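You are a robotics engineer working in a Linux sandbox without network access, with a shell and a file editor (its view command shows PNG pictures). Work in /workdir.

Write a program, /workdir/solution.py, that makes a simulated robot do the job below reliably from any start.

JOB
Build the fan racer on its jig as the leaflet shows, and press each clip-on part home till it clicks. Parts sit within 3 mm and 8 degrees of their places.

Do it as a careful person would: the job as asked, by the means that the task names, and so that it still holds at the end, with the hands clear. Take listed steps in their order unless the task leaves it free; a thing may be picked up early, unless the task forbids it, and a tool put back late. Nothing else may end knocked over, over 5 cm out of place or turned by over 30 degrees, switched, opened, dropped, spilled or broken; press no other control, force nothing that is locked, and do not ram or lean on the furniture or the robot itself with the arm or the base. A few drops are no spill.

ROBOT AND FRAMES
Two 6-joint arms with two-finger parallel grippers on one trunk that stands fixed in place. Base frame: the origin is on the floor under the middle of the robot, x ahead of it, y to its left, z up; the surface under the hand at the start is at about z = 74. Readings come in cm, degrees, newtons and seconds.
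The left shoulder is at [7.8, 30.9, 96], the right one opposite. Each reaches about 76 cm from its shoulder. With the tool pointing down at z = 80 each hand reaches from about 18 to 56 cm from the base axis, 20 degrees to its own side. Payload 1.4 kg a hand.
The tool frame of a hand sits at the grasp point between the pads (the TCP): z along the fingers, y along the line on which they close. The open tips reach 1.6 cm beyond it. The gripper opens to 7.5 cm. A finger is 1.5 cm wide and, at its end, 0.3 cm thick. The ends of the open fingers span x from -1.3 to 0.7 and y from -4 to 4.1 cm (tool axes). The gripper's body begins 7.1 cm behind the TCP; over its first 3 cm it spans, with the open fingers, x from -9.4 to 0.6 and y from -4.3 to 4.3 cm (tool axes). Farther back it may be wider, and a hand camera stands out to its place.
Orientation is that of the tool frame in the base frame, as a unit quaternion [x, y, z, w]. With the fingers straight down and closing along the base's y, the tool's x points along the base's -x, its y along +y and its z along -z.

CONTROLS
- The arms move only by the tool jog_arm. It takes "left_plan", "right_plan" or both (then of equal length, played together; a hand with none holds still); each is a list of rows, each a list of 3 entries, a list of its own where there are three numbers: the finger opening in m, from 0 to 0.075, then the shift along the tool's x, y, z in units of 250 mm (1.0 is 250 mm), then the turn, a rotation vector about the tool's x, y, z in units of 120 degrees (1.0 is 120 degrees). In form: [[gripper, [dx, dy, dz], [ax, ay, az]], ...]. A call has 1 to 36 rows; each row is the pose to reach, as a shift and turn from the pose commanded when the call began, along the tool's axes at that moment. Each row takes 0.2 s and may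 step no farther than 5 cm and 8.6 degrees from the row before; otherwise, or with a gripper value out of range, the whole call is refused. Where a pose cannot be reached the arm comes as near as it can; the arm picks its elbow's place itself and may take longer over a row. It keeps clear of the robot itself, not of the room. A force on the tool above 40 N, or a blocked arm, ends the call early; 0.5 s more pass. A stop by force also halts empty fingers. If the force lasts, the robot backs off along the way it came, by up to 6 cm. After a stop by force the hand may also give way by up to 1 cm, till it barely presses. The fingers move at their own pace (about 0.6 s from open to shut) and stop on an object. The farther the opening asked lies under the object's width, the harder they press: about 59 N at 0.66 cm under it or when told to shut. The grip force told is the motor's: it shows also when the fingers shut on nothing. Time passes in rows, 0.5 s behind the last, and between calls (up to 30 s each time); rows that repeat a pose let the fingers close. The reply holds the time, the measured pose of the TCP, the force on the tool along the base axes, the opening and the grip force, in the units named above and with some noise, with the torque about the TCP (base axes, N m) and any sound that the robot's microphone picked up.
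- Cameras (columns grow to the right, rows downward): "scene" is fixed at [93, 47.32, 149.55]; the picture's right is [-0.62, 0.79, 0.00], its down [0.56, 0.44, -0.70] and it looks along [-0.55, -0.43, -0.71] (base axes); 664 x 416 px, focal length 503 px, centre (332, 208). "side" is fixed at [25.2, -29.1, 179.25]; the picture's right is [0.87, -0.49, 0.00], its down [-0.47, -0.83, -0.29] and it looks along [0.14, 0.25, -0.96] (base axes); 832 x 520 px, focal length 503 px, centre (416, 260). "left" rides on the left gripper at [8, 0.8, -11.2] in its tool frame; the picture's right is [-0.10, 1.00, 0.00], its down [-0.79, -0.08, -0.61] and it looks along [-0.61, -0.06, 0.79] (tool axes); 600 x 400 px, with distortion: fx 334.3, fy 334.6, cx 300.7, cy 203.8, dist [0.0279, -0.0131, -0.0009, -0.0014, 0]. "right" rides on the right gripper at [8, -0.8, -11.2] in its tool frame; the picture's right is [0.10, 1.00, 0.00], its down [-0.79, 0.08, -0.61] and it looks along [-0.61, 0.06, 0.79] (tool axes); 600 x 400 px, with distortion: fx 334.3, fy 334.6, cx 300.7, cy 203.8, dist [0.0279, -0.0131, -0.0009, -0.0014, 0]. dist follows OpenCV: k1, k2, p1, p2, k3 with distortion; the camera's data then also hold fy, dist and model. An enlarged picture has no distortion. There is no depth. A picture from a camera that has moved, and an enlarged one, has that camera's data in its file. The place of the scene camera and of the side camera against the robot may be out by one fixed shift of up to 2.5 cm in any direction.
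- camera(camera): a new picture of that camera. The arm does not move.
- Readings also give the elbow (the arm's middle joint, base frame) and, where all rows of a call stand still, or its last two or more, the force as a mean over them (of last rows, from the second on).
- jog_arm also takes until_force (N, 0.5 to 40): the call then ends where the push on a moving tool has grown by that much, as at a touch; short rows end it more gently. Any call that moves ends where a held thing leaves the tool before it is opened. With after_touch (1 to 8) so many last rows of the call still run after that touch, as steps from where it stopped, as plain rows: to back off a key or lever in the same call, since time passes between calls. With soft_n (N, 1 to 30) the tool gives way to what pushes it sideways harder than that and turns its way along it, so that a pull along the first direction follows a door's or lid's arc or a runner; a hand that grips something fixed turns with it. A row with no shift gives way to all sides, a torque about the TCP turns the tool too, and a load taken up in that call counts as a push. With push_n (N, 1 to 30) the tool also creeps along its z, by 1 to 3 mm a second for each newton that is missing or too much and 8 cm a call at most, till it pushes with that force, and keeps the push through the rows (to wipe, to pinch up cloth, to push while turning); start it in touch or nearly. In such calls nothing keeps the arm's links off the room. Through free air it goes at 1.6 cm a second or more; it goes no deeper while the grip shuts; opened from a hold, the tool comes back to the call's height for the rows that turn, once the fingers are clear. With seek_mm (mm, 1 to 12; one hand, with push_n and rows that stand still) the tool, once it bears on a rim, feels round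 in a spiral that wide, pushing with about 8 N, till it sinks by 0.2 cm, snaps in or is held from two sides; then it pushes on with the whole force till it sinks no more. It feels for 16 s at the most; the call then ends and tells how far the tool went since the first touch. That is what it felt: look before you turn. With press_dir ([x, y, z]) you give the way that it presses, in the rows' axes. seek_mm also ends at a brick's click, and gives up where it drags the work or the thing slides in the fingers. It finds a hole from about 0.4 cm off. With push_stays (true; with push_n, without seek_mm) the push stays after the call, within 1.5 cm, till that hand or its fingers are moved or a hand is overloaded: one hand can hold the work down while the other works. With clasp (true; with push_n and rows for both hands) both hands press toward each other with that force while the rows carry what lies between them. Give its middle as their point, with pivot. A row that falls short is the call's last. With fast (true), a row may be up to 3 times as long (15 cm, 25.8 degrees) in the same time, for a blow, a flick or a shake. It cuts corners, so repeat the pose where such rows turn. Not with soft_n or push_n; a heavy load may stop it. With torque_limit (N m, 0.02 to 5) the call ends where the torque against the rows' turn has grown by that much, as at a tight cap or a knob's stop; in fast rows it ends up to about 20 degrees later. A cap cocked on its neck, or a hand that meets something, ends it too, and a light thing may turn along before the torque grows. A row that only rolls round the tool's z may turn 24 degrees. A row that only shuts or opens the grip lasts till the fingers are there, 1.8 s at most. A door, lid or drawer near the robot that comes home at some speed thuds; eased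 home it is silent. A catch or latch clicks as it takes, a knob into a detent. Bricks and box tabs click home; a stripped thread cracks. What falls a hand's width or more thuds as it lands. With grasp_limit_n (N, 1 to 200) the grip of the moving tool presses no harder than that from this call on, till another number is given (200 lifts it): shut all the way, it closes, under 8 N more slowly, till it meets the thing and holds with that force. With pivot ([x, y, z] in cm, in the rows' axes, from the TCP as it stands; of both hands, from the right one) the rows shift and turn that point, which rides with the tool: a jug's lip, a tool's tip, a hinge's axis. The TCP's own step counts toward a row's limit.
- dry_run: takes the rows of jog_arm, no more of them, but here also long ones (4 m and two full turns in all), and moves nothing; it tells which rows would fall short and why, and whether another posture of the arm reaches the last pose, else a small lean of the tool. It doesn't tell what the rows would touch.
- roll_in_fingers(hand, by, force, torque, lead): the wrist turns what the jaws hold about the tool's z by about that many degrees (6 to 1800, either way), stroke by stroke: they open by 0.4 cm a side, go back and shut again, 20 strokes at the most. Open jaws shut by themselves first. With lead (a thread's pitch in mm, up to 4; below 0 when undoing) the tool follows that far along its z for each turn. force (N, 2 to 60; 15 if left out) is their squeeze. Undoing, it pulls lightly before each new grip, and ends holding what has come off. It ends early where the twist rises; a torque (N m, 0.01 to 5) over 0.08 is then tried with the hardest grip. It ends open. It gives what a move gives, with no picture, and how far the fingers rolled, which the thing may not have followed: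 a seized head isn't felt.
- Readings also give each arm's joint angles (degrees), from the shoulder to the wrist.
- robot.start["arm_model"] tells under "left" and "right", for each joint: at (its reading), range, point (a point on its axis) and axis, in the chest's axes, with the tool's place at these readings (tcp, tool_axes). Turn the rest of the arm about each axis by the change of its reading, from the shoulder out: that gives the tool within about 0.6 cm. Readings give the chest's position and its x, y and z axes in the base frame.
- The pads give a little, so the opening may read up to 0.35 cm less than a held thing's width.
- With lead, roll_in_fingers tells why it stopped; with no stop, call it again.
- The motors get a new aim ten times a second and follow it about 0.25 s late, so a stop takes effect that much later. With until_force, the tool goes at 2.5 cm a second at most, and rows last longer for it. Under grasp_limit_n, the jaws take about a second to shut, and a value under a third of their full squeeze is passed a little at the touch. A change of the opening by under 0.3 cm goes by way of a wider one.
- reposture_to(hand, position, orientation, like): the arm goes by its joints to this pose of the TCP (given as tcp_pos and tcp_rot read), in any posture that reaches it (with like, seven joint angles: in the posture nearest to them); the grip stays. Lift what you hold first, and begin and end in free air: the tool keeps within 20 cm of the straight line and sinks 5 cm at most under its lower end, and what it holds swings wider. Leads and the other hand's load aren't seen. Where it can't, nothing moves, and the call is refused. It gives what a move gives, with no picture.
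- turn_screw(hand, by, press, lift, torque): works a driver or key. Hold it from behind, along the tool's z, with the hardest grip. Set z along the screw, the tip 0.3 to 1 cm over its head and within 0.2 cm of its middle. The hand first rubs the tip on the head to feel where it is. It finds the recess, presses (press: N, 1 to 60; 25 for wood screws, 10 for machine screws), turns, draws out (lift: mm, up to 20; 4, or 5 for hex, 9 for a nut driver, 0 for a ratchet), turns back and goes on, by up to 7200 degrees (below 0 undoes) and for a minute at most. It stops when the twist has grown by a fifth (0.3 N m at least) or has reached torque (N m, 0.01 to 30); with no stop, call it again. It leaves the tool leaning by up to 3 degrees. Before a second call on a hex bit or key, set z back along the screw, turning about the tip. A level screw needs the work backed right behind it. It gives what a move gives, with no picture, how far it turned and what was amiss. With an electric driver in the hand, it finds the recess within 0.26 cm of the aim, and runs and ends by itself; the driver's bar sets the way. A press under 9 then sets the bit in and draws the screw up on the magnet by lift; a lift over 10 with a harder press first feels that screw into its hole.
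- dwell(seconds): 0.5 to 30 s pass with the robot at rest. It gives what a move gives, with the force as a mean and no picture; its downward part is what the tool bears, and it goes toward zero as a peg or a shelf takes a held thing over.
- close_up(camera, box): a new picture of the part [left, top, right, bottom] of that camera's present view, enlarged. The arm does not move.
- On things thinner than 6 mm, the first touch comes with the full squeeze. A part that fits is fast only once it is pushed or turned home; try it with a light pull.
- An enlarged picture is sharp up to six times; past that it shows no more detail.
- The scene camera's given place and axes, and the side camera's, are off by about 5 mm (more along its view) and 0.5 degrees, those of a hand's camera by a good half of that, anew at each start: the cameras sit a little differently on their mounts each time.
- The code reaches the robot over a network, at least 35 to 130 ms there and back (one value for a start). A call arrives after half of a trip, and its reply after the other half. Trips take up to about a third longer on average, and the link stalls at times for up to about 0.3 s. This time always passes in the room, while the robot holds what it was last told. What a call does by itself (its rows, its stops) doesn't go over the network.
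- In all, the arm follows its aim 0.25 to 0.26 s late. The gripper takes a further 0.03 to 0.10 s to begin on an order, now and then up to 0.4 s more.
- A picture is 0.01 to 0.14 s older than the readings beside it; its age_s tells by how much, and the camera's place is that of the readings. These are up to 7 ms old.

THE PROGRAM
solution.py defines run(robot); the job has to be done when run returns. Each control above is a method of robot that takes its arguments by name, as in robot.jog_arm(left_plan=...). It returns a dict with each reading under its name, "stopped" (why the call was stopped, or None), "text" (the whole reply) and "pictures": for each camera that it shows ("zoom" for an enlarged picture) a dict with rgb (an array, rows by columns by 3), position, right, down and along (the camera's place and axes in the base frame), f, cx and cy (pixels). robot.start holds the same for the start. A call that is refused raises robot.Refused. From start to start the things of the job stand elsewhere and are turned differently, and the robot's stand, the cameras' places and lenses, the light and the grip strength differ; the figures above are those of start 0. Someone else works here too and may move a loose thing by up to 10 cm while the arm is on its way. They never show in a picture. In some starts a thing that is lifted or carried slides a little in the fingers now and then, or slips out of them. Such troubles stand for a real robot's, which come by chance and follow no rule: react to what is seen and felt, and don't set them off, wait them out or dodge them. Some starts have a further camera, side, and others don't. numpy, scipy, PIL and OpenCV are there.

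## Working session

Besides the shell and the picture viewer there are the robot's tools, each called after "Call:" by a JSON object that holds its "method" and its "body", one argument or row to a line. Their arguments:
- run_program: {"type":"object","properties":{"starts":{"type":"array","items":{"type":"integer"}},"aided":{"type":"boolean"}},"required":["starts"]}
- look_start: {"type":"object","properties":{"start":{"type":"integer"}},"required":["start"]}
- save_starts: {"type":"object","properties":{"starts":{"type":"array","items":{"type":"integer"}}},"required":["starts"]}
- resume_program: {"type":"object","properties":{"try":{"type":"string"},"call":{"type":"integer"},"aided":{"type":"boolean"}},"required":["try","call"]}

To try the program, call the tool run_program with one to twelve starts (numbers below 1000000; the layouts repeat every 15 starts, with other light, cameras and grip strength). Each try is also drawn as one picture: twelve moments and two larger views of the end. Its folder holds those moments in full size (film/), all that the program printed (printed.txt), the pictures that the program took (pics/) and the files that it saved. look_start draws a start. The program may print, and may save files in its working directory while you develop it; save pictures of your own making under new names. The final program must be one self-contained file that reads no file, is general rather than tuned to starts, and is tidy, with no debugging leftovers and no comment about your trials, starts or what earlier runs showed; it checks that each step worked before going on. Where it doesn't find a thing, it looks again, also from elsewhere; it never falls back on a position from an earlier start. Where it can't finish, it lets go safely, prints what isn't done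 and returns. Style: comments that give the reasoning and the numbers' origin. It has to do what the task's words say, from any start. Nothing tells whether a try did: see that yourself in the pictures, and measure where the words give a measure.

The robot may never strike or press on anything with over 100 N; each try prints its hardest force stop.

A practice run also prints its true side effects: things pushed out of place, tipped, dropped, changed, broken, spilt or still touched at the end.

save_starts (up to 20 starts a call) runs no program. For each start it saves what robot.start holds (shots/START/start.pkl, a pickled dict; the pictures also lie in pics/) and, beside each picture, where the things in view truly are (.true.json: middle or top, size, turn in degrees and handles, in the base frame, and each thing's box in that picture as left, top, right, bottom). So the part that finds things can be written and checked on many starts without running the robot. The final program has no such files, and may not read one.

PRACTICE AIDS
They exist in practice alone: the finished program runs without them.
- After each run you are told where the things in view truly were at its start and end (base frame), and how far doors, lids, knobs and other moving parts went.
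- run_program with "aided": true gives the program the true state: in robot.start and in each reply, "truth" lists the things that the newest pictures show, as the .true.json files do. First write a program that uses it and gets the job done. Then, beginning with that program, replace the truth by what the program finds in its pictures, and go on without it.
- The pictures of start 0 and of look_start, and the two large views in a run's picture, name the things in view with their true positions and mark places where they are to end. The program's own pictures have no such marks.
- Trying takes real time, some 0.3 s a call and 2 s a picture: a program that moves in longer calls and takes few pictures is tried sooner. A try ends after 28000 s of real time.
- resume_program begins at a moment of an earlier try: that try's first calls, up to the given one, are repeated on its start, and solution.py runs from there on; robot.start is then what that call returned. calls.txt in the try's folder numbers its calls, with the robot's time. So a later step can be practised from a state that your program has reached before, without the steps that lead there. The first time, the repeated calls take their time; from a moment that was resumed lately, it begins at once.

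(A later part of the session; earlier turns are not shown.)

```bash
cd /workdir && head -8 runs/034_start73/log.txt | cut -c1-400; sed -n 55,96p runs/034_start73/log.txt | cut -c1-300; ls runs/034_start73 runs/034_start73/pics | head -40; cat src/g_bench.py
```

```text
cal right [0.57 0.57 0.57 0.57 0.3  0.18] [ 0.15  0.2  -0.27]
cal right [0.57 0.57 0.57 0.57 0.16 0.07] [ 0.14  0.2  -0.23]
cal left [0.58 0.58 0.58 0.58 0.58 0.29] [-0.11 -0.05 -0.  ]
cal left [0.55 0.55 0.55 0.55 0.54 0.36] [-0.11 -0.02 -0.01]
survey 100: 16 views  missing []
STEP 0 wheels t=109 cpu=10
 inspect wheels 2 views sup 0.37 margin 1.00 at [ 4.4 32.7  1.9] tilt 2 22
 take left cost 6.7 w 3.72/6.0 weak 2.6 tilt 14 [0.48 0.10 0] [0.45 0.15 1] g3.71/14 g3.67/59 off 0.11 sup 0.46 in hand 0.2,-0.1,-0.0° 0.03,0.05,0.01 25
 h0.58  in [0. 0.] h0.55 h0.48 (0.05,-0.07) <snap jog_arm t=793.5> F0:-0.03,0.04,0.06 HOME 123
 open +0.83 jump 0.45,-0.04,0.32 end 0.42 accept 0.12 3.3 -3.3,0.0,0.0° -0.00,0.02,0.11 124
STEP 10 pylon t=799 cpu=71
   (astray 0.55) [  2.  52.  70.  29.   4. -71.] [ 0.3  0.6  0.5 -0.2 -0.5  0.4]
 inspect pylon 6 views sup 0.09 margin 0.01 at [ 20.2 -24.1   0.8] tilt 6 130
   LOST pylon [ 19.63 -24.26   0.91]
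 TROUBLE the pylon isn't where it was thought to be 130 
survey 13: 4 views [] missing ['pylon']
   (astray 0.57) [ 2. 54. 45. 70. -6.  4.] [-0.2  0.2  0.7  0.1  0.3  0.3]
   (astray 0.55) [ 2. 27. 79. 66.  3. -8.] [ 0.2 -1.2  1.  -1.1  0.4 -0.5]
survey 100: 18 views  missing []
 inspect pylon 2 views None 154
   LOST pylon [ 28.44 -19.21   0.8 ]
 TROUBLE the pylon isn't where it was thought to be 154 
   (astray 0.54) [ 14.  41.  71.  40. -11. -32.] [-0.3 -1.1  0.3 -0.   0.4  0.5]
   (astray 0.56) [ 4. 54. 45. 55. 11. 41.] [-0.3  0.7 -1.4  0.6  0.4  0.3]
survey 13: 5 views [] missing ['pylon']
   (astray 0.68) [ 34.   3. 111.  62.  -4.  65.] [ 0.3 -0.5  0.2 -0.4  0.2  0.4]
survey 100: 18 views  missing ['pylon']
 TROUBLE no pylon is to be found 177 
   (astray 0.53) [ -13.    7.  109.   48.  -14. -103.] [ 0.3  0.3  0.5 -0.8 -0.7 -0.5]
survey 100: 16 views  missing []
 inspect pylon 6 views sup 0.09 margin 0.01 at [ 20.3 -24.3   0.8] tilt 5 199
   LOST pylon [ 19.73 -23.99   0.67]
 TROUBLE the pylon isn't where it was thought to be 199 
survey 13: 6 views [] missing ['pylon']
   (astray 0.59) [46. 22. 93. 53.  2. 66.] [-0.2 -1.2  0.1  0.1  0.3  0.5]
survey 100: 16 views  missing []
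   (astray 0.58) [ 11.  21. 104.  46. -16.  74.] [-0.4  0.3  0.4 -0.4 -0.3  0.4]
 inspect pylon 2 views None 223
   LOST pylon [ -0.85 -22.89   2.69]
 TROUBLE the pylon isn't where it was thought to be 223 
survey 13: 5 views [] missing ['pylon']
 TROUBLE no pylon is to be found 228 
 TROUBLE no pylon is to be found 228 
 TROUBLE no pylon is to be found 228 
 TROUBLE no pylon is to be found 228 
 TROUBLE no pylon is to be found 228 
 TROUBLE no pylon is to be found 228 
 TROUBLE no pylon is to be found 228 
END cpu 121.641173996
runs/034_start73:
calls.txt
film
film.png
log.txt
pics
printed.txt
rec.pkl
solution.py
w001_0.jpg
w002_0.jpg
w003_0.jpg
w004_0.jpg
w005_0.jpg
w006_0.jpg
w007_0.jpg
w008_0.jpg
w009_0.jpg
w010_0.jpg
w011_0.jpg
w012_0.jpg
w013_0.jpg
w014_0.jpg
w015_0.jpg
w016_0.jpg
w017_0.jpg
w018_0.jpg
w019_0.jpg
w020_0.jpg
w021_0.jpg
w021_1.jpg
w022_0.jpg
w022_1.jpg
w023_0.jpg
w023_1.jpg
w024_0.jpg
w024_1.jpg
w025_0.jpg
w025_1.jpg
w026_0.jpg

# ---------------------------------------------------------------------------------------------
# The bench: what is where, and how the hands look and move about on it.
# ---------------------------------------------------------------------------------------------
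class Trouble(Exception):
    """A step didn't work; the part has to be looked for again."""


class Part(Thing):
    """A part of the kit. It is sure once it has been inspected closely, till something touches it.
    It is doubted if it may be the other way round than it is thought to be."""

    def __init__(self, kind, T):
        super().__init__(SHAPES[kind], T, 0)
        self.kind, self.step, self.detours, self.misfits = kind, None, 0, 0
        self.sure = self.doubted = self.clipped = False

    @property
    def centre(self):
        return apply(self.node.T, self.shape.middle)


def spread_of(degrees, cm, axes=np.eye(3)):
    both = np.kron(np.eye(2), axes)
    return both @ np.diag(np.r_[rad(np.ones(3) * degrees), np.ones(3) * cm] ** 2) @ both.T


def tool_axes(heading, tilt, roll=0):
    """The tool pointing down, leant outward by tilt along a heading, and rolled."""
    return turn(EZ, heading) @ turn(EY, 180 - tilt) @ turn(EZ, roll)


def hand_model(opening):
    """What the hand hides from its own camera."""
    return Shape(fingers_model(opening, HIDDEN, 0.1) + [box((-9.4, 0.7), (-4.8, 4.8), (-11, -6.9), HIDDEN, trust=0)])


def leaning(slants, step):
    """Frames whose z points down, straight or at some slants toward headings a step apart, each rolled in many ways."""
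    ways = [(0, 0)] + list(product(range(0, 360, step), slants))
    return np.array([tool_axes(heading, slant, roll) for heading, slant in ways for roll in range(0, 360, 20)])


SIGHT_LINES, PRODDING_LINES = leaning((15, 30, 42, 54), 30), leaning((14, 28, 40, 50, 60, 68), 15)
PAST_THE_TIPS = unit([0, -0.15, 1])     # a ray of a hand's camera that passes just beyond the fingertips


class Listener:
    """Stands in for the robot, and counts its stops and the clips that hold: one snaps as it takes and pops as it lets go."""

    def __init__(self, robot):
        self.robot, self.start, self.latest, self.refused = robot, robot.start, robot.start, robot.Refused
        self.snaps = self.clicks = self.stops = 0

    def __getattr__(self, control):
        def call(**arguments):
            reply = getattr(self.robot, control)(**arguments)
            if control != "close_up":
                self.latest, self.stops = reply, self.stops + bool(reply["stopped"])
                if reply["stopped"]: LOG(f" <STOP {reply['stopped'][:90]} t={reply['time']}>", end="")  #D
            for line in reply["text"].splitlines():
                if line.startswith("heard"):
                    self.snaps += line.count("snap")
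                    self.clicks += line.count("snap") - line.count("pop")
                    LOG(f" <{line[7:]} {control} t={reply.get('time')}>", end="")  #D
            return reply
        return call


class Bench:
    """The robot, and what it knows of the things on the table."""

    def __init__(self, robot):
        self.robot = Listener(robot)
        self.arms = [Arm(self.robot, side) for side in SIDES]
        self.rng, self.tints = np.random.default_rng(0), dict.fromkeys(SIDES, np.zeros(3))
        self.parts, self.hands, self.lost, self.shunned, self.mapped = [], [], [], [], (None, None)
        self.arm, self.held, self.hold, self.leaflet = self.arms[0], None, None, None

    def lay_out(self, mat):
        """Besides the table there are the beam that bears the arms, the walls of the room beside it, and the
        pegs that the guard stands on till it is taken."""
        self.mat, self.car = mat, mat @ CHASSIS_ON_MAT
        self.chassis = Thing(CHASSIS_SHAPE, self.car)
        self.fixed = [Thing(MAT_SHAPE, mat, lines=MAT_LINES), self.chassis]
        self.room = [([box((0, BEAM[0]), (-42, 42), (0, BEAM[1] + 2), ROOM)], np.eye(4)),
                     ([box((-70, 70), (s * 62, s * 90), (-70, 70), ROOM) for s in BOTH], mat),
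                     ([peg(2 * s - 0.48, -21.98, BOARD) for s in BOTH], mat)]

    @property
    def things(self):
        return self.fixed + self.parts + self.hands

    def space(self, *without, unknown=()):
        """The heights of all that isn't held. Unknown are places where a part as tall as the guard might stand."""
        solids = [(t.shape, t.node.T) for t in self.things if t not in (*without, self.held)] + self.room
        # The leaflet stands somewhere behind the mat; till it has been seen, all of that side is left alone.
        leaflets = [self.leaflet] if self.leaflet is not None else [self.mat @ shift(19, y, -1.2) for y in (-12, 20)]
        solids += [(LEAFLET_SHAPE, T) for T in leaflets]
        if len(unknown):
            (x0, y0, _), (x1, y1, _) = unknown.min(0), unknown.max(0)
            solids.append(([box((x0 - 2, x1 + 2), (y0 - 2, y1 + 2), (TABLE_Z, MAT_Z + 8.5), ROOM)], np.eye(4)))
        key = np.round([T @ np.r_[shape[0].middle, 1] + T[0] for shape, T in solids], 2).tolist()
        if key != self.mapped[0]:
            self.mapped = key, Space(solids)
        return self.mapped[1]

    # ---- moving

    def check(self, reply):
        if reply["stopped"]:
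            raise Trouble(f"the arm was stopped: {reply['stopped']}")

    def way_to(self, arm, goal, space):
        """The true angles on a swing to a pose, drawn up and in as far as it takes to pass 2 cm clear of everything.
        An elbow that is folded already may have to open instead, to keep the hand off the robot."""
        start, end = arm.angles, arm.flex.angles(goal)
        load = apply(arm.eye @ self.hold, self.held.shape.hull) if self.held and arm is self.arm else np.zeros((0, 3))
        ramp, best = np.linspace(0, 1, 40)[:, None], None
        lifts = ((0, 0), (4, 3), (8, 4), (8, 12), (14, 8), (14, 20), (22, 15), (22, 30), (32, 30), (32, 50))
        for tightest, (up, fold) in product((HIGHEST[2], 125), lifts):
            folds = [np.clip(tightest - a[2], -fold, fold) for a in (start, end)]
            raised = [np.clip(a + (0, -up, f, (up - f) / 2, 0, 0), np.minimum(LOWEST, a), np.maximum(HIGHEST, a))
                      for a, f in zip((start, end), folds)]
            corners = [start, *raised, end]
            way = np.vstack([a + (b - a) * ramp[::step] for a, b, step in zip(corners, corners[1:], (3, 1, 3))])
            tools = arm.flex.tool(way)
            carried = load @ tools[:, :3, :3].swapaxes(1, 2) + tools[:, None, :3, 3]
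            points = np.concatenate([*gripper_points(tools, max(arm.opening, arm.width), 0), carried], 1)
            steps = np.array([apart(a, b) for a, b in zip(tools, tools[1:])])
            rows = np.r_[0, np.cumsum((steps / (4.2, 7.4)).max(1) + 1e-9)]
            wide, near = space.clearance(points, 6), space.clearance(points, 4)
            wanted = np.minimum(np.minimum(wide[0] + rows, wide[-1] + rows[-1] - rows), 1.0)
            own = own_room(arm.side, way - arm.flex.values[:6])
            short = max((wanted - wide).max(), 3 * (min(near[0], near[-1], 0.5) - near).max(), (min(own[0], own[-1], 0) - own.min()) / 2)
            if best is None or short < best[0]:
                best = short, way, rows
            if short < 0.2:
                break
        short, way, rows = best
        if short > 1.5: self.log(f"   (way short by {short:.1f})")  #D
        marks = np.r_[np.linspace(0, max(rows[-1] - 0.4, 0), int(rows[-1]) + 2)[1:], rows[-1]]
        return np.array([np.interp(marks, rows, joint) for joint in way.T]).T

    def swing(self, arm, goal, space):
        """An arm that ends half a centimetre or more off may have lost its aim, and goes once more."""
        for again in range(2):
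            self.check(arm.follow(self.way_to(arm, goal, space)))
            if arm.astray or apart(arm.tool, goal)[0] > 0.5:
                arm.come_to_rest()
            if not arm.astray and (again or apart(arm.tool, goal)[0] < 0.5):
                return
            self.log(f"   (astray {apart(arm.tool, goal)[0]:.2f})", arm.joints.round(), arm.aimless or (inverse(arm.side, arm.aim) - arm.joints).round(1))  #D
            arm.regain_aim()
        arm.barred.append(goal)
        raise Trouble(f"the {arm.side} arm doesn't get where it is sent")

    def park(self, arm, space):
        side = SIDES[arm.side]
        goal = moved(tool_axes(30 * side, 10), (29, 44 * side, 101))
        if norm(arm.tool[:3, 3] - goal[:3, 3]) > 8:
            self.swing(arm, goal, space)

    def travel(self, arm, goal, space=None):
        """Brings one arm to a pose; the other makes way first."""
        space = space or self.space()
        for other in self.arms:
            if other is not arm:
                self.park(other, space)
        self.arm = arm
        self.swing(arm, goal, space)

    # ---- looking

    def picture(self, camera, view=None, point=None, radius=0):
        """A camera's whole picture, or the part of a view of it that lies within radius of a point."""
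        height, width = self.robot.start["pictures"][camera]["rgb"].shape[:2]
        size = np.array([width, height])
        middle, half = size / 2, size / 2
        if view is not None:
            half = half * np.clip(radius * view.f / norm(point - view.eye.T[:3, 3]) / half[1], 1 / 6, 1)
            middle = np.clip(view.pixels(point), half, size - half)
        return self.robot.close_up(camera=camera, box=[int(v) for v in np.r_[middle - half, middle + half]])["pictures"]["zoom"]

    def closer(self, view, point, radius):
        return View(self.picture(self.arm.side, view, point, radius), view.eye, view.tint, view.hand)

    def expect(self, view):
        """Places the hand's camera, and the part that is held, where the arm's readings put them."""
        arm = self.arm
        view.slopes = arm.flex.slopes(arm.joints, arm.slack, arm.eye[:3, 3])
        view.eye = Node(arm.tool @ arm.eye, spread=view.slopes @ arm.flex.spread @ view.slopes.T)
        if self.held:
            self.held.node = Node(view.eye.T @ self.hold)
        view.tint = mat_tint(view, self.things)

    def hand_view(self):
        """A picture of the hand's camera, with the camera placed by the mat and the chassis in it. Where
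        those aren't made out, it isn't locked and stays where the readings put it."""
        arm = self.arm
        arm.come_to_rest()
        picture = self.picture(arm.side)
        arm.note_pose(camera_pose(picture) @ inv(arm.eye_read))
        arm.flex.unsettle(0.04)
        view, spread = View(picture, None, self.tints[arm.side], (hand_model(arm.width), inv(arm.eye))), arm.flex.spread.copy()
        for again in range(3):
            self.expect(view)
            at_point = arm.flex.slopes(arm.joints, arm.slack, 6 * EZ)[3:]
            doubt = np.sqrt(np.trace(at_point @ arm.flex.spread @ at_point.T))
            if doubt > 0.7 or again:
                align_roughly(view, self.things, self.rng)
                view.tint = mat_tint(view, self.things)
            fit = Fit([view], self.things, (1.2, 0.7, 0.4, 0.2) if doubt > 0.3 or again else (0.5, 0.25))
            # A fit that has gone astray finds under a tenth of the edges. One that is a square of the mat off misses the chassis.
            (lines, line_count, _), (edges, edge_count, _) = fit.support(printed=True), fit.support(self.chassis)
            view.locked = (edges > 0.25 and edge_count > 30) or (lines > 0.2 and line_count > 15 and doubt < 2 and (edges > 0.1 or edge_count < 60))
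            if view.locked:
                self.tints[arm.side] = view.tint
                return view
            arm.flex.unsettle(0.3)
        self.log(f"   (unlocked {lines:.2f}/{line_count} {edges:.2f}/{edge_count} doubt {doubt:.1f})", self.shots + 1)  #D
        arm.flex.spread = spread
        self.expect(view)
        return view

    def look(self):
        """A view from where the hand is, which also tells the arm more about itself."""
        view = self.hand_view()
        if view.locked:
            Fit([view], self.things, (0.12,))
            self.arm.flex.learn(view.slopes, view.eye)
        self.watch(None, [view])  #D
        view.eye = Node(view.eye.T)
        return view

    def measure(self, part, belief):
        """Measures a lying part anew, from a belief (a node), and returns the share of its edges that were found.
        If it is as good as hidden, that tells nothing, and the share is a middling one."""
        view = self.hand_view()
        part.node = belief
        views, weight, part.weight = [view, self.closer(view, part.centre, part.shape.radius + 0.8)], part.weight, 1.0
        fit = Fit(views, self.things, (0.4, 0.2, 0.1, 0.06))
        self.watch(fit, views)  #D
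        self.arm.flex.learn(view.slopes, view.eye)
        part.node, part.weight = Node(part.node.T), weight
        share, _, shown = fit.support(part)
        if shown < 12: self.log(f" (shown {shown:.1f})", end="")  #D
        return (share * shown + 0.3 * 2) / (shown + 2)

    def find_fingers(self, view):
        """The share of the open fingers' edges that a view shows, and the camera's pose on the tool by them. It may sit
        7 mm off on its mount, too far for the edges to pull it in, so the fit begins from several sides."""
        view.hand, found = None, []
        for offset in product((-0.4, 0, 0.4), repeat=3):
            fingers = Thing(fingers_model(self.arm.width, BLACK), Node(view.eye.T @ inv(self.arm.eye), 0.35, 0.3))
            fingers.node.T = fingers.node.T @ shift(*offset)
            fit = Fit([view], self.things + [fingers], (0.5, 0.3, 0.18, 0.1, 0.06), spacing=4)
            found.append((fit.support(fingers)[0], inv(fingers.node.T) @ view.eye.T))
        self.log("cal", self.arm.side, np.sort([f[0] for f in found])[::-5], max(found, key=lambda pair: pair[0])[1][:3, 3] - self.arm.eye[:3, 3])  #D
        return max(found, key=lambda pair: pair[0])

    def calibrate(self, arm, space):
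        """Looks at the chassis from two postures or more, till it is clear how the camera sits on its mount."""
        side, locks, best = SIDES[arm.side], 0, (0.25, arm.eye)
        for ahead, aside, tilt, roll in ((-8, 8, 12, 0), (-10, 8, 28, 25), (-12, 3, 20, -20), (-9, 12, 10, 40), (-13, 6, 30, 0)):
            self.travel(arm, moved(tool_axes(-10 * side, tilt, roll * side), self.car[:3, 3] + (ahead, aside * side, 13)), space)
            view = self.look()
            if view.locked:
                locks, best = locks + 1, max(best, self.find_fingers(view), key=lambda pair: pair[0])
            if locks > 1 and best[0] > 0.42:
                break
        if locks < 2:
            raise Trouble(f"the {arm.side} camera doesn't make out the chassis")
        before, arm.eye = arm.eye, best[1]
        arm.flex.values[36:] = gap(arm.flex.mounts()[1] @ before @ inv(arm.eye), np.eye(4))

    # ---- finding the parts

    def lookouts(self, arm, space, eyes):
        """The tool poses that put a camera's ray past the fingertips along the z of some frames, and their costs."""
        tools = eyes @ pose(aligning(PAST_THE_TIPS, EZ)) @ inv(arm.eye)
        costs = stance_costs(arm, space, tools, WIDEST, 0, 0 * EZ)
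        costs[space.clearance(gripper_points(tools, WIDEST, 0)[0], 6) < 0] = np.inf
        return tools, costs

    def look_at(self, point, radius, earlier):
        """Views a point from close by and aslant, from a side that the earlier views don't show."""
        space, ways, options = self.space(), -SIGHT_LINES[:, :3, 2], []
        dislike = 8 * np.abs(ways[:, 2] - (0.68 if earlier else 0.8))
        dislike += 5 * (space.clearance(point + ways[:, None] * (radius + np.arange(0.5, 12, 0.5))[:, None], 3) < 0)
        for view in earlier:
            dislike += 12 * np.maximum(ways @ unit(view.eye.T[:3, 3] - point) - 0.65, 0)
        for arm, distance in product(self.arms, (19, 23, 28, 34)):
            tools, costs = self.lookouts(arm, space, shift(*point) @ SIGHT_LINES @ shift(0, 0, -distance))
            costs += dislike + distance / 4 + norm(arm.flex.angles(tools) - arm.angles, axis=1) / 80 + (arm is not self.arm)
            options.append((costs.min(), arm, tools[costs.argmin()]))
        cost, arm, tool = min(options, key=lambda option: option[0])
        if not np.isfinite(cost):
            raise Trouble("neither camera gets a sight of it")
        arm.opening = WIDEST
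        self.travel(arm, tool, space)
        return self.look()

    def tour(self, space, places):
        """A few pairs of an arm and a tool pose from which the cameras see some places about twice each."""
        options, sights, prices = [], [], []
        for arm in self.arms:
            eyes = self.rng.choice(SIGHT_LINES, 4000)
            eyes[:, :3, 3] = self.rng.choice(places, 4000) - eyes[:, :3, 2] * self.rng.uniform(24, 34, (4000, 1))
            tools, costs = self.lookouts(arm, space, eyes)
            tools, costs = tools[costs < 5], costs[costs < 5]
            view = View(self.robot.start["pictures"][arm.side], Node(arm.eye))
            grid = view.grid(10).swapaxes(0, 1)
            free = cast(arm.eye[:3, 3], view.rays(grid.reshape(-1, 2)), [(hand_model(0), np.eye(4))])[1] < 0
            free = cv2.erode(np.pad(free.reshape(grid.shape[:2]), 1).astype(np.uint8), np.ones((5, 5)))
            pixels = view.pixels((places - tools[:, None, :3, 3]) @ tools[:, :3, :3])
            cells = np.clip(pixels / 10 + 1, 0, np.array(free.shape) - 1).astype(int)
            rays = (tools @ arm.eye)[:, None, :3, 3] - places
            sharp = np.minimum(30 / norm(rays, axis=-1), 1) ** 2 * (unit(rays)[..., 2] > 0.55)
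            options += [(arm, tool) for tool in tools]
            sights.append(free[cells[..., 0], cells[..., 1]] * sharp)
            prices.append(costs)
        sights, prices, need, chosen = np.vstack(sights), np.concatenate(prices), np.ones(len(places)), []
        while options and len(chosen) < 18 and np.mean(need > 0.2) > 0.02:
            best = (sights @ need / (1 + prices / 8)).argmax()
            chosen.append(options[best])
            need, prices[best] = need * (1 - 0.75 * sights[best]), np.inf
        return sorted(chosen, key=lambda option: (option[0].side, -abs(option[1][1, 3])))

    def places(self, point, reach, ground):
        """A grid of the places within reach of a point, a centimetre over the ground. Nothing lies
        beyond the table's near edge, and the arms reach nothing that is far behind the mat."""
        low, high = apply(self.mat, [(-19.5, -58, 0), (28, 58, 0)])
        xs, ys, _ = (np.arange(max(c - reach, a), min(c + reach, b), 0.5) for c, a, b in zip(np.clip(point, low, high), low, high))
        grid = level_grid(xs, ys, 0.0)
        grid[..., 2] = np.maximum(ground.height(grid), TABLE_Z) + 1
        return grid

    def ground(self):
        """What a loose part may lie on."""
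        return Space([(t.shape, t.node.T) for t in self.fixed + [part for part in self.parts if part.step is not None]])

    def missing(self):
        kinds = [kind for kind, _ in STEPS]
        for part in self.parts:
            kinds.remove(part.kind)
        return kinds

    def forget(self, part):
        self.log("   LOST", part.kind, apply(inv(self.mat), part.centre))  #D
        self.parts.remove(part)
        self.lost.append(part.centre)

    def clues(self, views, but=None):
        """The clues in some views for what isn't known. Loose parts that they show to be gone are forgotten."""
        clues = [Clues(view, self.fixed) for view in views]
        for part in [part for part in self.parts if part is not but and part.step is None and is_gone(clues, part)]:
            self.forget(part)
        known = [part for part in self.parts if part is not but] + ([] if self.leaflet is None else [Thing(LEAFLET_SHAPE, self.leaflet)])
        for clue, thing in product(clues, known):
            clue.cover(thing)
        return clues

    def survey(self, point, reach):
        """Looks over the table within reach of a point for the parts that are missing."""
        ground, views = self.ground(), []
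        places = self.places(point, reach, ground)
        likely = places[::6, ::6].reshape(-1, 3)
        likely = likely[(np.abs(apply(inv(self.mat), likely)[:, :2]) < (21, 46)).all(1) | (reach < 30)]
        space = self.space(unknown=likely)
        for arm, tool in self.tour(space, likely):
            arm.opening = 0.0       # shut fingers hide less
            self.travel(arm, tool, space)
            views.append(self.look())
        clues = self.clues(views)
        if self.leaflet is None and reach > 30:
            self.leaflet = find_leaflet(clues, self.mat)
            clues = self.clues(views)
        found = identify(clues, places, self.missing(), ground, self.rng, self.shunned) if clues else []
        self.log(f"survey {reach}: {len(views)} views", "" if reach > 30 else [(k, (inv(self.mat) @ T)[:2, 3].round().tolist()) for k, T in found], end=" ")  #D
        self.parts += [Part(kind, T) for kind, T in found]
        self.log("missing", self.missing())  #D

    def inspect(self, part):
        """Finds out just how a part lies, from as many sides as it takes; it is forgotten if it isn't there."""
        views, close, verdict, ground = [], [], None, self.ground()
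        centre, radius = part.centre, part.shape.radius
        for count in range(1, 7):
            views.append(self.look_at(centre, radius, views))
            close.append(self.closer(views[-1], centre, radius + 1.5))
            self.watch(None, close[-1:], 1)  #D
            if count < 2:
                continue
            clues = self.clues(views, but=part)
            searches = [Search(part.kind, clues, patch, ground, self.rng)
                        for patch in patches(clues, self.places(centre, 4 + radius / 2, ground), KINDS[part.kind].paint)]
            search = max(searches, key=lambda s: s.merit, default=None)
            if search is None or search.share < FAINT:
                break
            verdict = Verdict(search, close, [Thing(t.shape, t.node.T, 0) for t in self.things if t is not part], part.misfits)
            found = apply(verdict.T if verdict.support > 0.2 else search.poses[0], part.shape.middle)
            # A close-up that was aimed beside the part shows too little of it.
            centred, centre = norm(found - centre) < 2 or count > 2, found
            if verdict.support > 0.28 and verdict.margin > 0.04 and centred or count > 3 and verdict.support < 0.2:
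                break
        self.log(f" inspect {part.kind} {count} views", verdict and f"sup {verdict.support:.2f} margin {verdict.margin:.2f} at {apply(inv(self.mat), centre).round(1)} tilt {deg(np.arccos(min(verdict.T[2, 2], 1))):.0f}", self.shots)  #D
        if verdict is None or verdict.support < 0.2:
            self.shunned += [(part.kind, centre)] * (verdict is not None)
            self.forget(part)
            raise Trouble(f"the {part.kind} isn't where it was thought to be")
        part.node, part.sure, part.doubted = Node(verdict.T), True, verdict.margin < 0.025 and not part.detours
```

```bash
cd /workdir && cat src/f_find.py src/i_run.py
```

```text
# ---------------------------------------------------------------------------------------------
# Finding the mat, the leaflet and the parts by their colours and outlines.
# ---------------------------------------------------------------------------------------------
def level_grid(xs, ys, z):
    return np.stack(np.meshgrid(xs, ys, [z], indexing="ij"), -1)[:, :, 0]


def find_mat(picture):
    """Roughly where a fixed camera sees the mat: where a rectangle of its size covers most green and least wood."""
    view, places, found = View(picture, Node(camera_pose(picture))), level_grid(np.arange(10, 100, 0.5), np.arange(-75, 75, 0.5), MAT_Z), []
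    for cast_ in ((0, 0, 0), (0.1, -0.1, 0), (-0.07, 0.08, 0)):       # plain, warm and cold light
        odds = paint_odds(view.rgb, cast_)
        seen = cv2.remap(odds[..., MAT] - odds[..., WOOD], view.pixels(places).astype(np.float32), None, cv2.INTER_LINEAR)
        merit = cv2.blur(seen, tuple(int(4 * half) for half in MAT_HALF[::-1]), borderType=cv2.BORDER_CONSTANT)
        found.append((merit.max(), shift(*places.reshape(-1, 3)[merit.argmax()])))
    return max(found, key=lambda pair: pair[0])


class Clues:
    """What each spot of a view says for (up to 1) or against (down to -1) a part of each paint being there,
    rather than the mat, the table or the chassis. Hidden spots and those of known parts say nothing."""
    CELL = 2

    def __init__(self, view, fixed, known=()):
        self.view, grid = view, view.grid(self.CELL)
        self.rays = view.rays(grid.reshape(-1, 2))
        behind = cast(view.eye.T[:3, 3], self.rays, view.solids(fixed))[2].reshape(grid.shape[:2])
        like = paint_likes(view.colours(grid), view.tint)
        like[..., ROOM] = (like[..., [ROOM, STEEL, WHITE, BLACK]] * (1, 0.6, 1, 0.25)).max(-1)     # the floor is grey, the robot black
        behind[behind < 0] = ROOM
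        ground = np.zeros(behind.shape, np.float32)
        for paint in np.unique(behind):     # the model's edges may be a spot off
            ground = np.maximum(ground, like[..., paint] * cv2.dilate((behind == paint).astype(np.uint8), np.ones((3, 3))))
        other = 0.2 * like.max(-1)
        says = (like - (ground + 0.4 * other)[..., None]) / (like + (ground + other)[..., None])
        says[..., CHROME] = 0       # it mirrors the mat
        self.says, self.open = np.moveaxis(says, -1, 0)[:HIDDEN].astype(np.float16), np.ones(behind.shape, bool)
        border = np.pad(np.zeros(np.subtract(behind.shape, 2), bool), 1, constant_values=True)
        self.hush(border | (behind == HIDDEN))
        for thing in known:
            self.cover(thing)

    def hush(self, spots):
        spots = cv2.dilate(spots.astype(np.uint8), np.ones((3, 3))) > 0
        self.says[:, spots], self.open[spots] = 0, False

    def cover(self, thing):
        self.hush((cast(self.view.eye.T[:3, 3], self.rays, [(thing.shape, thing.node.T)])[1] == 0).reshape(self.open.shape))

    def spots(self, points):
        """The rows and columns of some points; the border takes all that lie outside."""
        at = np.clip(self.view.pixels(points) / self.CELL, 0, np.array(self.open.shape[::-1]) - 1).astype(int)
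        return at[..., 1], at[..., 0]

    def worth(self, point, radius):
        """How well it shows what lies round a point."""
        distance = norm(self.view.eye.T[:3, 3] - point)
        return self.open[self.spots(point + radius * ALL_ROUND * (1, 1, 0.5))].mean() ** 2 * min(self.view.f / distance / 14, 1)

    def judge(self, shape, point, blur):
        """A function that tells for some poses near a point how many square cm speak for the shape and how many it covers."""
        middles, paints, areas = shape.skin
        view, used, (height, width) = self.view, np.unique(paints), self.open.shape
        sigma = blur * view.f / norm(view.eye.T[:3, 3] - point) / self.CELL
        maps = np.array([cv2.GaussianBlur(self.says[p].astype(np.float32), (0, 0), sigma) for p in used])
        maps[:, [0, -1]] = maps[:, :, [0, -1]] = 0
        layer, maps = (np.searchsorted(used, paints) * height * width).astype(np.int32), maps.ravel()
        lens = np.array([[view.f, 0, view.centre[0]], [0, view.f, view.centre[1]], [0, 0, self.CELL]]) @ inv(view.eye.T)[:3]
        points = np.c_[middles, np.ones(len(middles))].T.astype(np.float32)

        def rate(poses):
            u, v, depth = ((lens @ poses).astype(np.float32).reshape(-1, 4) @ points).reshape(len(poses), 3, -1).swapaxes(0, 1)
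            spot = layer + np.clip(v / depth, 0, height - 1).astype(np.int32) * width + np.clip(u / depth, 0, width - 1).astype(np.int32)
            to_eye = unit(((view.eye.T[:3, 3] - poses[:, :3, 3])[:, None] @ poses[:, :3, :3])[:, 0] - shape.middle)
            near = np.exp(30 * (to_eye @ ALL_ROUND.T - 1)).astype(np.float32)
            shown = near / near.sum(1, keepdims=True) @ areas
            return (shown * maps[spot]).sum(1), shown.sum(1)
        return rate


def mean_say(clues, points, paint):
    """What the views that see them say on the whole about a paint at some points."""
    total, count = 0, 0.3
    for clue in clues:
        spots = clue.spots(points)
        weight = clue.open[spots] * np.minimum(35 / norm(points - clue.view.eye.T[:3, 3], axis=-1), 1) ** 2
        total, count = total + weight * clue.says[paint][spots], count + weight
    return total / count


def find_leaflet(clues, mat):
    """The leaflet's pose, from where its white lower margin ends on the table; None if that isn't seen."""
    xs, ys = np.arange(15, 36, 0.25), np.arange(-48, 48, 0.25)
    white = mean_say(clues, apply(mat, level_grid(xs, ys, TABLE_Z - MAT_Z)), WHITE).astype(np.float32)
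    found = []
    for yaw in np.arange(-16, 16.1, 0.5):
        x, y, _ = np.moveaxis(apply(turn(EZ, -yaw), level_grid(np.arange(-36, 37) / 4, np.arange(-100, 101) / 4, 0)), -1, 0)
        inside, around = (x > 0) & (x < 2) & (np.abs(y) < 21), (x > -1.5) & (x < 2) & (np.abs(y) < 24)
        merit = cv2.filter2D(white, -1, (inside / inside.sum() - (around ^ inside) / (around ^ inside).sum()).astype(np.float32),
                             borderType=cv2.BORDER_CONSTANT)
        row, column = np.unravel_index(merit.argmax(), merit.shape)
        found.append((merit.max(), mat @ shift(xs[row], ys[column], TABLE_Z - MAT_Z) @ turn(EZ, yaw)))
    merit, T = max(found, key=lambda pair: pair[0])
    return T if merit > 0.6 else None


def patches(clues, places, paint):
    """The patches of a paint among a grid of places, largest first, each as its points."""
    heat = cv2.blur(mean_say(clues, places, paint).astype(np.float32), (2, 2))
    count, labels = cv2.connectedComponents(cv2.dilate((heat > 0.12).astype(np.uint8), np.ones((3, 3))))
    found = [places[(labels == k) & (heat > 0.12)] for k in range(1, count)]
    return sorted(found, key=len, reverse=True)[:8]


def best_clues(clues, point, radius, count):
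    """The few views that show a place best, from directions that differ."""
    worths, chosen = np.array([clue.worth(point, radius) for clue in clues]), []
    directions = unit([clue.view.eye.T[:3, 3] - point for clue in clues])
    least = 0.2 * worths.max()
    while len(chosen) < count and worths.max() > least:
        best = worths.argmax()
        chosen.append(clues[best])
        worths *= 1 - 0.5 * np.exp(12 * (directions @ directions[best] - 1))
        worths[best] = 0
    return chosen


def is_gone(clues, thing):
    """Whether two views that have a good sight of a thing's place show the bare ground there, and none shows the thing."""
    centre = apply(thing.node.T, thing.shape.middle)
    says = [np.divide(*clue.judge(thing.shape, centre, 0.25)(thing.node.T[None]))[0]
            for clue in clues if clue.worth(centre, thing.shape.radius) > 0.35]
    return len(says) > 1 and max(says) < -0.3


CUBE = np.array([pose(R) for R in Rotation.create_group("O").as_matrix()])
FAINT = -0.12       # the least share that is worth a closer look: the ground blurs into a thin part


class Search:
    """Tries a shape in many poses on a patch, and breeds those that the clues speak for."""

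    def __init__(self, kind, clues, patch, ground, rng):
        self.kind, self.ground, self.rng = KINDS[kind], ground, rng
        self.shape = shape = SHAPES[kind]
        self.point, count = patch.mean(0), 900
        self.clues = best_clues(clues, self.point, min(shape.radius, 3), 4)
        self.merit, self.share, self.poses = -np.inf, -1, []
        if not self.clues:
            return
        # Most parts stand upright or lean a little; some lie on another side.
        poses = np.where(rng.random((count, 1, 1)) < 0.6, np.eye(4), rng.choice(CUBE, count))
        poses = self.turned(poses, rng.normal(0, 0.35, (count, 3)) * (rng.random((count, 1)) < 0.4))
        poses = self.turned(poses, rng.uniform(-np.pi, np.pi, (count, 1)) * EZ)
        middles, paints, _ = shape.skin
        anchors = (rng.choice(middles[paints == self.kind.paint], count) - shape.middle) * rng.random((count, 1)) ** 0.5 + shape.middle
        poses[:, :3, 3] = rng.choice(patch, count) - (poses[:, :3, :3] @ anchors[..., None])[..., 0]
        poses = self.rested(poses)
        for blur, kept, step, rounds in ((0.4, 30, 1.0, 3), (0.25, 12, 0.45, 4), (0.15, 5, 0.2, 5)):
            self.judges = [clue.judge(shape, self.point, blur) for clue in self.clues]
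            poses = self.distinct(poses, self.rate(poses)[0], kept)
            for _ in range(rounds):
                poses = self.bred(poses, step)
        merits, areas = self.rate(poses)
        self.poses, self.merit, self.share = poses[np.argsort(-merits)], merits.max(), merits.max() / areas[merits.argmax()]

    def rate(self, poses):
        """The clues' mean verdict, less a little for lying askew and for floating or sinking, and all for being off the table."""
        merit, area = np.mean([judge(poses) for judge in self.judges], 0)
        askew = np.minimum(np.arccos(np.clip(np.abs(poses[:, 2, :3]).max(1), 0, 1)) / 0.15, 1) + (poses[:, 2, 2] < 0.7)
        off = self.ground.height(poses[:, :3, :3] @ self.shape.middle + poses[:, :3, 3]) < TABLE_Z - 1
        return merit - area * (0.015 * askew + 0.06 * np.minimum(np.abs(self.heights(poses)), 2) + off), area

    def heights(self, poses):
        points = np.vstack([self.shape.skin[0][::3], self.shape.hull[::len(self.shape.hull) // 50 + 1]])
        return self.ground.clearance(points @ poses[:, :3, :3].swapaxes(1, 2) + poses[:, None, :3, 3], 0)

    def rested(self, poses, which=1):
        poses[:, 2, 3] -= self.heights(poses) * which
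        return poses

    def turned(self, poses, vectors):
        """Each pose turned about the shape's middle."""
        new = poses.copy()
        new[:, :3, :3] = Rotation.from_rotvec(vectors).as_matrix() @ poses[:, :3, :3]
        new[:, :3, 3] += (poses[:, :3, :3] - new[:, :3, :3]) @ self.shape.middle
        return new

    def distinct(self, poses, merits, count):
        poses, kept = poses[np.argsort(-merits)], []
        while len(poses) and len(kept) < count:
            kept.append(poses[0])
            poses = poses[norm((poses - poses[0])[:, :3], axis=(1, 2)) > 0.6]
        return np.array(kept)

    def bred(self, poses, step, brood=14):
        young, rng = np.repeat(poses, brood, 0), self.rng
        size = step * rng.uniform(0.3, 1.3, (len(young), 1))
        size[::brood] = 0
        young = self.turned(young, rng.normal(0, 0.3, (len(young), 3)) * size * np.where(rng.random(size.shape) < 0.5, 1, EZ))
        young[:, :3, 3] += rng.normal(0, 0.5, (len(young), 3)) * size
        young = self.rested(young, (rng.random(len(young)) < 0.75) & (size[:, 0] > 0))
        return young[self.rate(young)[0].reshape(-1, brood).argmax(1) + brood * np.arange(len(poses))]

    def rivals(self):
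        """The best pose, and those others that the colours can hardly tell from it: it may be the other way round."""
        best, about = self.poses[0], shift(*self.shape.middle)
        turned = np.vstack([self.poses, self.rested(best @ about @ CUBE @ inv(about))])
        for step in (0.3, 0.2):
            turned = self.bred(turned, step, 8)
        merits, areas = self.rate(turned)
        kept = []
        for k in np.argsort(-merits):
            if merits[k] > merits.max() - 0.13 * areas[k] and not any(self.kind.same(turned[k], T) for T in kept):
                kept.append(turned[k])
        return [self.kind.righted(T) for T in kept[:8]]


class Verdict:
    """The pose of a part that some close views bear out best, the share of its edges that they show there
    (support), and by how much it beats the next best way that the part might lie (margin)."""

    def __init__(self, search, views, others, misfits):
        self.search, self.views, self.others, self.misfits = search, views, others, misfits
        tried = [self.fitted(T) for T in search.rivals()]
        for _ in range(3):      # the colours may leave a leaning part some ten degrees off, too far for the edges to pull it in
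            best = self.ranked(tried)[0]
            if best.support < 0.35:
                tried += [self.fitted(T) for T in search.turned(np.array([best.T] * 6), search.rng.normal(0, 0.15, (6, 3)))]
            for spin in (0, 180, 180):      # the pylon's two ends differ by only 4 mm of wall, so each way round needs as good a start
                tried.append(self.fitted(self.ranked(tried)[0].T @ turn(EZ, spin)))
        best, *rest = self.ranked(tried)
        self.T, self.support = search.kind.righted(best.T), best.support
        self.margin = min((best.score - other.score for other in rest if not search.kind.same(other.T, best.T)), default=1)

    def fitted(self, T):
        thing = Thing(self.search.shape, Node(T, 0.3, 8))
        support, _, weight = Fit(self.views, self.others + [thing], (0.35, 0.18, 0.08)).support(thing)
        merit, area = self.search.rate(thing.node.T[None])
        return SimpleNamespace(T=thing.node.T, support=support, weight=weight, merit=merit[0], area=area[0])

    def ranked(self, tried):
        """Edges that are found speak for a pose and missing ones against it (some 15 % are found by chance);
        its colours count too, and so does standing upright; less so if it has failed to fit its seat."""
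        weight, area = (max(np.mean([getattr(t, name) for t in tried]), 1e-6) for name in ("weight", "area"))
        for t in tried:
            upright = self.search.kind.righted(t.T)[2, 2] > 0.7
            t.score = (t.support - 0.15) * t.weight / weight + 0.5 * t.merit / area + 0.08 * upright / (1 + 2 * self.misfits)
        return sorted(tried, key=lambda t: -t.score)


def identify(clues, places, kinds, ground, rng, shunned=()):
    """Finds as many as it can of some parts among a grid of places, as pairs of kind and pose. Parts of one
    colour vie for the patches: the pairing that explains most wins. Shunned are pairs of a kind and a point."""
    kinds, found, least = list(kinds), [], 0.1
    while kinds:
< truncated lines 258-266 >
... - point) < 2.5 for other, point in shunned):
                continue
            if any(norm(centre - point) < 0.7 * (shape.radius + radius) for point, radius in taken):
                waiting.add(kind)       # it is tried again without what has been explained
                continue
            taken.append((centre, shape.radius))
            found.append((kind, T))
            kinds.remove(kind)
            for clue in clues:
                clue.cover(Thing(shape, T))
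        if not taken and least == FAINT:
            break
        least = least if taken else FAINT
    return found

# ---------------------------------------------------------------------------------------------
# The job
# ---------------------------------------------------------------------------------------------
class Job(Hands):
    def __init__(self, robot):
        super().__init__(robot)
        self.grasps_of, self.searches = cache(Grasps), 0
        self.taken_by = self.taken_from = self.trouble = None

    def begin(self):
        """A fixed camera tells roughly where the mat is; all else is seen from the hands."""
        pictures = self.robot.start["pictures"]
        fixed = [camera for camera in ("scene", "side") if camera in pictures]
        self.lay_out(max((find_mat(pictures[camera]) for camera in fixed), key=lambda pair: pair[0])[1])
        space = self.space(unknown=apply(self.mat, [(-20, -48, 0), (22, 48, 0)]))
        for arm in self.arms[::-1]:
            self.calibrate(arm, space)
        self.survey(self.mat[:3, 3], 100)
        self.lost.clear()

    def seat(self, step):
        """The propeller goes on the shaft, wherever the motor has come to lie in its tray; all else has its place on the chassis."""
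        kind, seat = STEPS[step]
        if kind != "propeller":
            return self.car @ seat
        motor = self.one("motor")
        return motor.node.T @ inv(STEPS[motor.step][1]) @ seat

    def seat_near(self, part, step):
        """The seat of a step, turned as near to a part as it leaves free."""
        return min(self.seat(step) @ KINDS[part.kind].spins, key=lambda T: apart(T, part.node.T)[1])

    def loose(self, kind):
        """The loose parts of a kind. One that was lost is looked for near its last place, and then all over the table."""
        while self.lost:
            point = self.lost.pop()
            if self.missing():
                self.survey(point, 13)
        if not any(part.kind == kind and part.step is None for part in self.parts) and self.searches < 4:
            self.searches += 1
            self.parts = [part for part in self.parts if part.sure or part.step is not None]     # one may have been taken for another
            self.survey(self.mat[:3, 3], 100)
        found = [part for part in self.parts if part.kind == kind and part.step is None]
        if not found:
            self.shunned.clear()
            raise Trouble(f"no {kind} is to be found")
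        return found

    def route(self, part, seat, *without, **options):
        return Route(self.arms, self.space(part, *without), self.mat, part, self.grasps_of(part.kind), seat, **options)

    def askew(self, route):
        """Where no good grasp fits a part as it lies, one may fit a little askew."""
        part, options = route.part, [(route.start[0] - 12, route)]
        for (axis, degrees), sign in product(((EX, 12), (EY, 12), (EZ, 15), (EX, 24), (EY, 24), (EZ, 30)), BOTH):
            turned = shift(*part.shape.middle) @ turn(axis, sign * degrees) @ shift(*-part.shape.middle)
            other = self.route(part, route.seat, keep_from=route.keep_from, askew=turned)
            options.append((other.start[0] + degrees / 2, other))
        cost, route = min(options, key=lambda option: option[0])
        self.log(" askew", [round(min(o[0], 99)) for o in options])  #D
        if not np.isfinite(cost):
            raise Trouble(f"the {part.kind} can't be gripped where it lies")
        return route

    def removal(self, part, *points):
        """The route that puts a loose part aside, well away from some points."""
        self.log(" aside", part.kind)  #D
        if not part.sure:
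            self.inspect(part)
        return self.route(part, self.car @ next(T for kind, T in STEPS if kind == part.kind), keep_from=points)

    def hindrance(self, route):
        """The removal of a loose part that is in the way of a route, if there is one."""
        part, seat = route.part, route.seat
        ends = [part.centre, seat[:3, 3]]
        distance = lambda other: norm(ends - other.centre, axis=1).min() - other.shape.radius
        near = sorted((other for other in self.parts if other is not part and other.step is None and distance(other) < 9), key=distance)
        free = route.start[0] > 17 and near and self.route(part, seat, *near)
        if not free or not free.start[0] < route.start[0] - 8:
            return None
        other = min(near[:4], key=lambda other: min(self.route(part, seat, other).start[0], 1000) + distance(other) / 10)
        removal = self.removal(other, *ends, apply(free.first_stance, BULK_POINTS.mean(0) * (1, 1, 0.7)))
        return removal if np.isfinite(removal.start[0]) or not np.isfinite(route.start[0]) else None

    def rescue(self, route):
        """The removal of a loose part that will be hard to grip once a route's part is in its seat, if there is one."""
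        seated = Thing(route.part.shape, route.seat)
        for other in self.parts:
            distance = norm(apply(route.seat, seated.shape.hull) - other.centre, axis=1).min() - other.shape.radius
            if other is not route.part and other.step is None and distance < 3:
                now = self.route(other, route.seat).hardship
                self.fixed.append(seated)
                later = self.route(other, route.seat).hardship
                self.fixed.remove(seated)
                if later > now + 6:
                    return self.removal(other, route.part.centre, route.seat[:3, 3])
        return None

    def carry(self, step=None):
        """Brings the held part to the seat of a step, or else to a place on the mat; tells whether it is home."""
        arm, part, route = self.arm, self.held, self.taken_by
        for _ in range(5):
            plan = route.goal(arm, self.stance(np.eye(4)), self.grasp, step is not None)
            goal, at_seat = plan or (self.taken_from, False)
            self.travel(arm, self.stance(goal @ shift(0, 0, 4) if at_seat else moved(goal, 3 * EZ)))
            if self.look_held():
                continue
            if not at_seat:
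                if route.direct and step is not None:
                    self.log(" (not direct after all)", end="")  #D
                    route.grasps.blame(self.grasp)
                    part.detours += 1
                self.set_down(goal)
                return False
            spin = inv(route.seat) @ goal
            with self.steadying(part, self.stance(goal)):
                if self.insert(lambda: self.seat(step) @ spin):
                    return True
            route.grasps.blame(self.grasp)
            step, part.doubted, part.misfits = None, True, part.misfits + 1
        raise Trouble(f"the {part.kind} keeps sliding in the fingers")

    def fetch(self, route, step=None):
        self.take(route)
        self.taken_by, self.taken_from = route, route.part.node.T
        self.check(self.arm.move(moved(self.arm.tool, 4 * EZ)))
        return self.carry(step)

    def empty_hand(self):
        """Sets down what is still held after a mishap; if that fails too, where it was taken from, and unseen."""
        if self.held and not self.guarded(self.carry) and self.held:
            self.travel(self.arm, self.stance(moved(self.taken_from, 3 * EZ)))
            self.look()
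            self.set_down(self.taken_from)

    def gauge(self, part, seat):
        """Measures a part that lies in its bay from three sides, as one view doesn't tell a tilt of two degrees."""
        views, part.node = [], Node(seat)
        for _ in range(3):
            view = self.look_at(part.centre, part.shape.radius, views)
            views.append(self.closer(view, part.centre, part.shape.radius + 0.8))
            views[-1].eye = Node(view.eye.T, 0.05, 0.1)
        part.node, part.weight = Node(seat, spread=spread_of((1, 3, 3), (0.2, 0.12, 0.15), seat[:3, :3])), 1.0
        fit = Fit(views, self.things, (0.5, 0.25, 0.12, 0.06))
        self.watch(fit, views)  #D
        self.log(f" gauge {fit.support(part)[0]:.2f}", self.show(gap(inv(seat) @ part.node.T, np.eye(4))), self.shots)  #D
        part.node, part.weight = Node(part.node.T), 0
        return fit.support(part)[0]

    def accept(self, part, step):
        """Takes a part as done if it is seen in its seat. Pegs and cradles leave it no way to be a little off;
        in a bay, one end may rest on the rim. One that has clicked serves as a landmark from then on."""
        kind, seat = KINDS[part.kind], self.seat_near(part, step)
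        cm, degrees = kind.off(part.node.T, seat)
        self.log(f" accept {cm:.2f} {degrees:.1f}", self.show(gap(inv(seat) @ part.node.T, np.eye(4))), self.shots)  #D
        fine = cm < 0.55 and degrees < 10 or part.clipped and self.robot.clicks > self.clips_due
        if fine and kind.snug:
            seen = self.gauge(part, seat) > 0.2
            heights = apply(inv(seat) @ part.node.T, (2 * EX, -2 * EX))[:, 2]
            fine = seen and heights.max() < 0.16 and np.ptp(heights) < 0.13
        if fine:
            part.step = step
            part.node, part.weight = Node(seat if kind.clips else part.node.T), 0.5 * kind.clips
        return fine

    def mend(self, step):
        """Sees to it that as many clips hold as there are parts with one. The ear doesn't tell which one has popped.
        First come those that never clicked, then what the step's part sits on, then those nearest to it; the
        propeller late, as pressing it takes both hands. All are pressed lightly before any is pressed hard."""
        clipping = [part for part in self.parts if part.step is not None and KINDS[part.kind].clips]
        host, point = KINDS[STEPS[step][0]].host, self.seat(step)[:3, 3]
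        clipping.sort(key=lambda part: (part.clipped, part.kind != host, norm(part.node.T[:3, 3] - point) + 6 * (part.kind == "propeller")))
        for part, hard in [(part, False) for part in clipping[:3]] + [(part, part.kind not in ("lamp", "propeller")) for part in clipping]:
            if self.robot.clicks < self.clips_due:
                self.prod(part, (4, 8, 12) if hard else (3, 6))
        for part in clipping:       # one may have come off its pegs
            if self.robot.clicks < self.clips_due:
                step, part.step, part.weight, part.clipped = part.step, None, 0, False
                self.inspect(part)
                self.accept(part, step)

    def attempt(self, step):
        """One go at a step: it may get the part to its seat, or only nearer to that."""
        kind = STEPS[step][0]
        candidates, seat = self.loose(kind), self.seat(step)
        part = candidates[0]
        if len(candidates) > 1:
            part = min(candidates, key=lambda p: min(self.route(p, seat).start[0], 1000) * (norm(p.centre - seat[:3, 3]) > 2.5))
        if not part.sure:
            self.inspect(part)
            if self.lost or norm(part.node.T[:3, 3] - seat[:3, 3]) < 0.55 and self.accept(part, step):
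                return
        part.clipped = False
        route = self.route(part, seat)
        route = self.rescue(route) or self.hindrance(route) or route
        if route.start[0] > 38:
            route = self.askew(route)
        part.detours += part.doubted        # it is first set down in the open, for a better look
        seating = route.part is part and not part.doubted
        if seating and kind == "propeller" and route.direct:        # the clamp, or an earlier go, may have shifted the motor
            motor = self.one("motor")
            self.gauge(motor, self.seat(motor.step))
            motor.node, motor.weight = Node(motor.node.T, spread=spread_of(0.5, 0.04)), 1.0
        if self.fetch(route, step if seating else None):
            support = self.measure(part, Node(self.seat_near(part, step), 0.15, 2))
            self.log(f" end {support:.2f}", end="")  #D
            host = KINDS[kind].host
            if support < 0.2 and part.clipped and host and self.robot.clicks == self.clips_due:
                self.prod(self.one(host), (3, 6))       # the pop that followed its click may have left its host askew
            if support > 0.2 or self.robot.clicks > self.clips_due:
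                self.accept(part, step)

    def guarded(self, action, *arguments):
        """Tells whether an action went without a mishap; after one, the hand is got clear.
        A ValueError comes of a picture that leaves a fit nothing to go by."""
        try:
            action(*arguments)
            return True
        except (Trouble, ValueError, self.robot.refused) as trouble:
            self.log(" TROUBLE", trouble, self.shots, traceback.format_exc() * (type(trouble) is not Trouble))  #D
            self.trouble = trouble
        with suppress(self.robot.refused):
            self.recover()
        return False

    @property
    def left(self):
        return [step for step in range(len(STEPS)) if all(part.step != step for part in self.parts)]

    @property
    def done(self):
        return not self.left and self.robot.clicks >= self.clips_due

    def work(self):
        """Goes at the first step that isn't done, again and again, till twelve goes in a row have got it no farther
        or two hours have passed."""
        step = farthest = idle = 0
        while idle < 12 and not self.done and self.robot.latest["time"] < 7200:
            if self.guarded(self.empty_hand) and self.guarded(self.mend, step) and self.left and self.robot.clicks >= self.clips_due:
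                if step != self.left[0] or not farthest + idle: self.log(f"STEP {self.left[0]} {STEPS[self.left[0]][0]} t={self.arm.reply['time']:.0f} cpu={time.process_time():.0f}")  #D
                step = self.left[0]
                self.guarded(self.attempt, step)
            reached = len(STEPS) - len(self.left) + self.robot.clicks
            farthest, idle = (reached, 0) if reached > farthest else (farthest, idle + 1)

    def leave(self):
        self.empty_hand()
        for arm in self.arms:
            self.park(arm, self.space())


def run(robot):
    job = Job(robot)
    if any(job.guarded(job.begin) for _ in range(3)):
        job.work()
    if not any(job.guarded(job.leave) for _ in range(3)) and job.held:
        job.arm.grip(WIDEST)
    if job.done:
        print("The fan racer is built.")
        return
    print("Not fitted:", ", ".join(STEPS[step][0] for step in job.left) or "nothing")
    print(f"{job.robot.clicks} of {job.clips_due} fitted clips are home. The last mishap: {job.trouble}")
```

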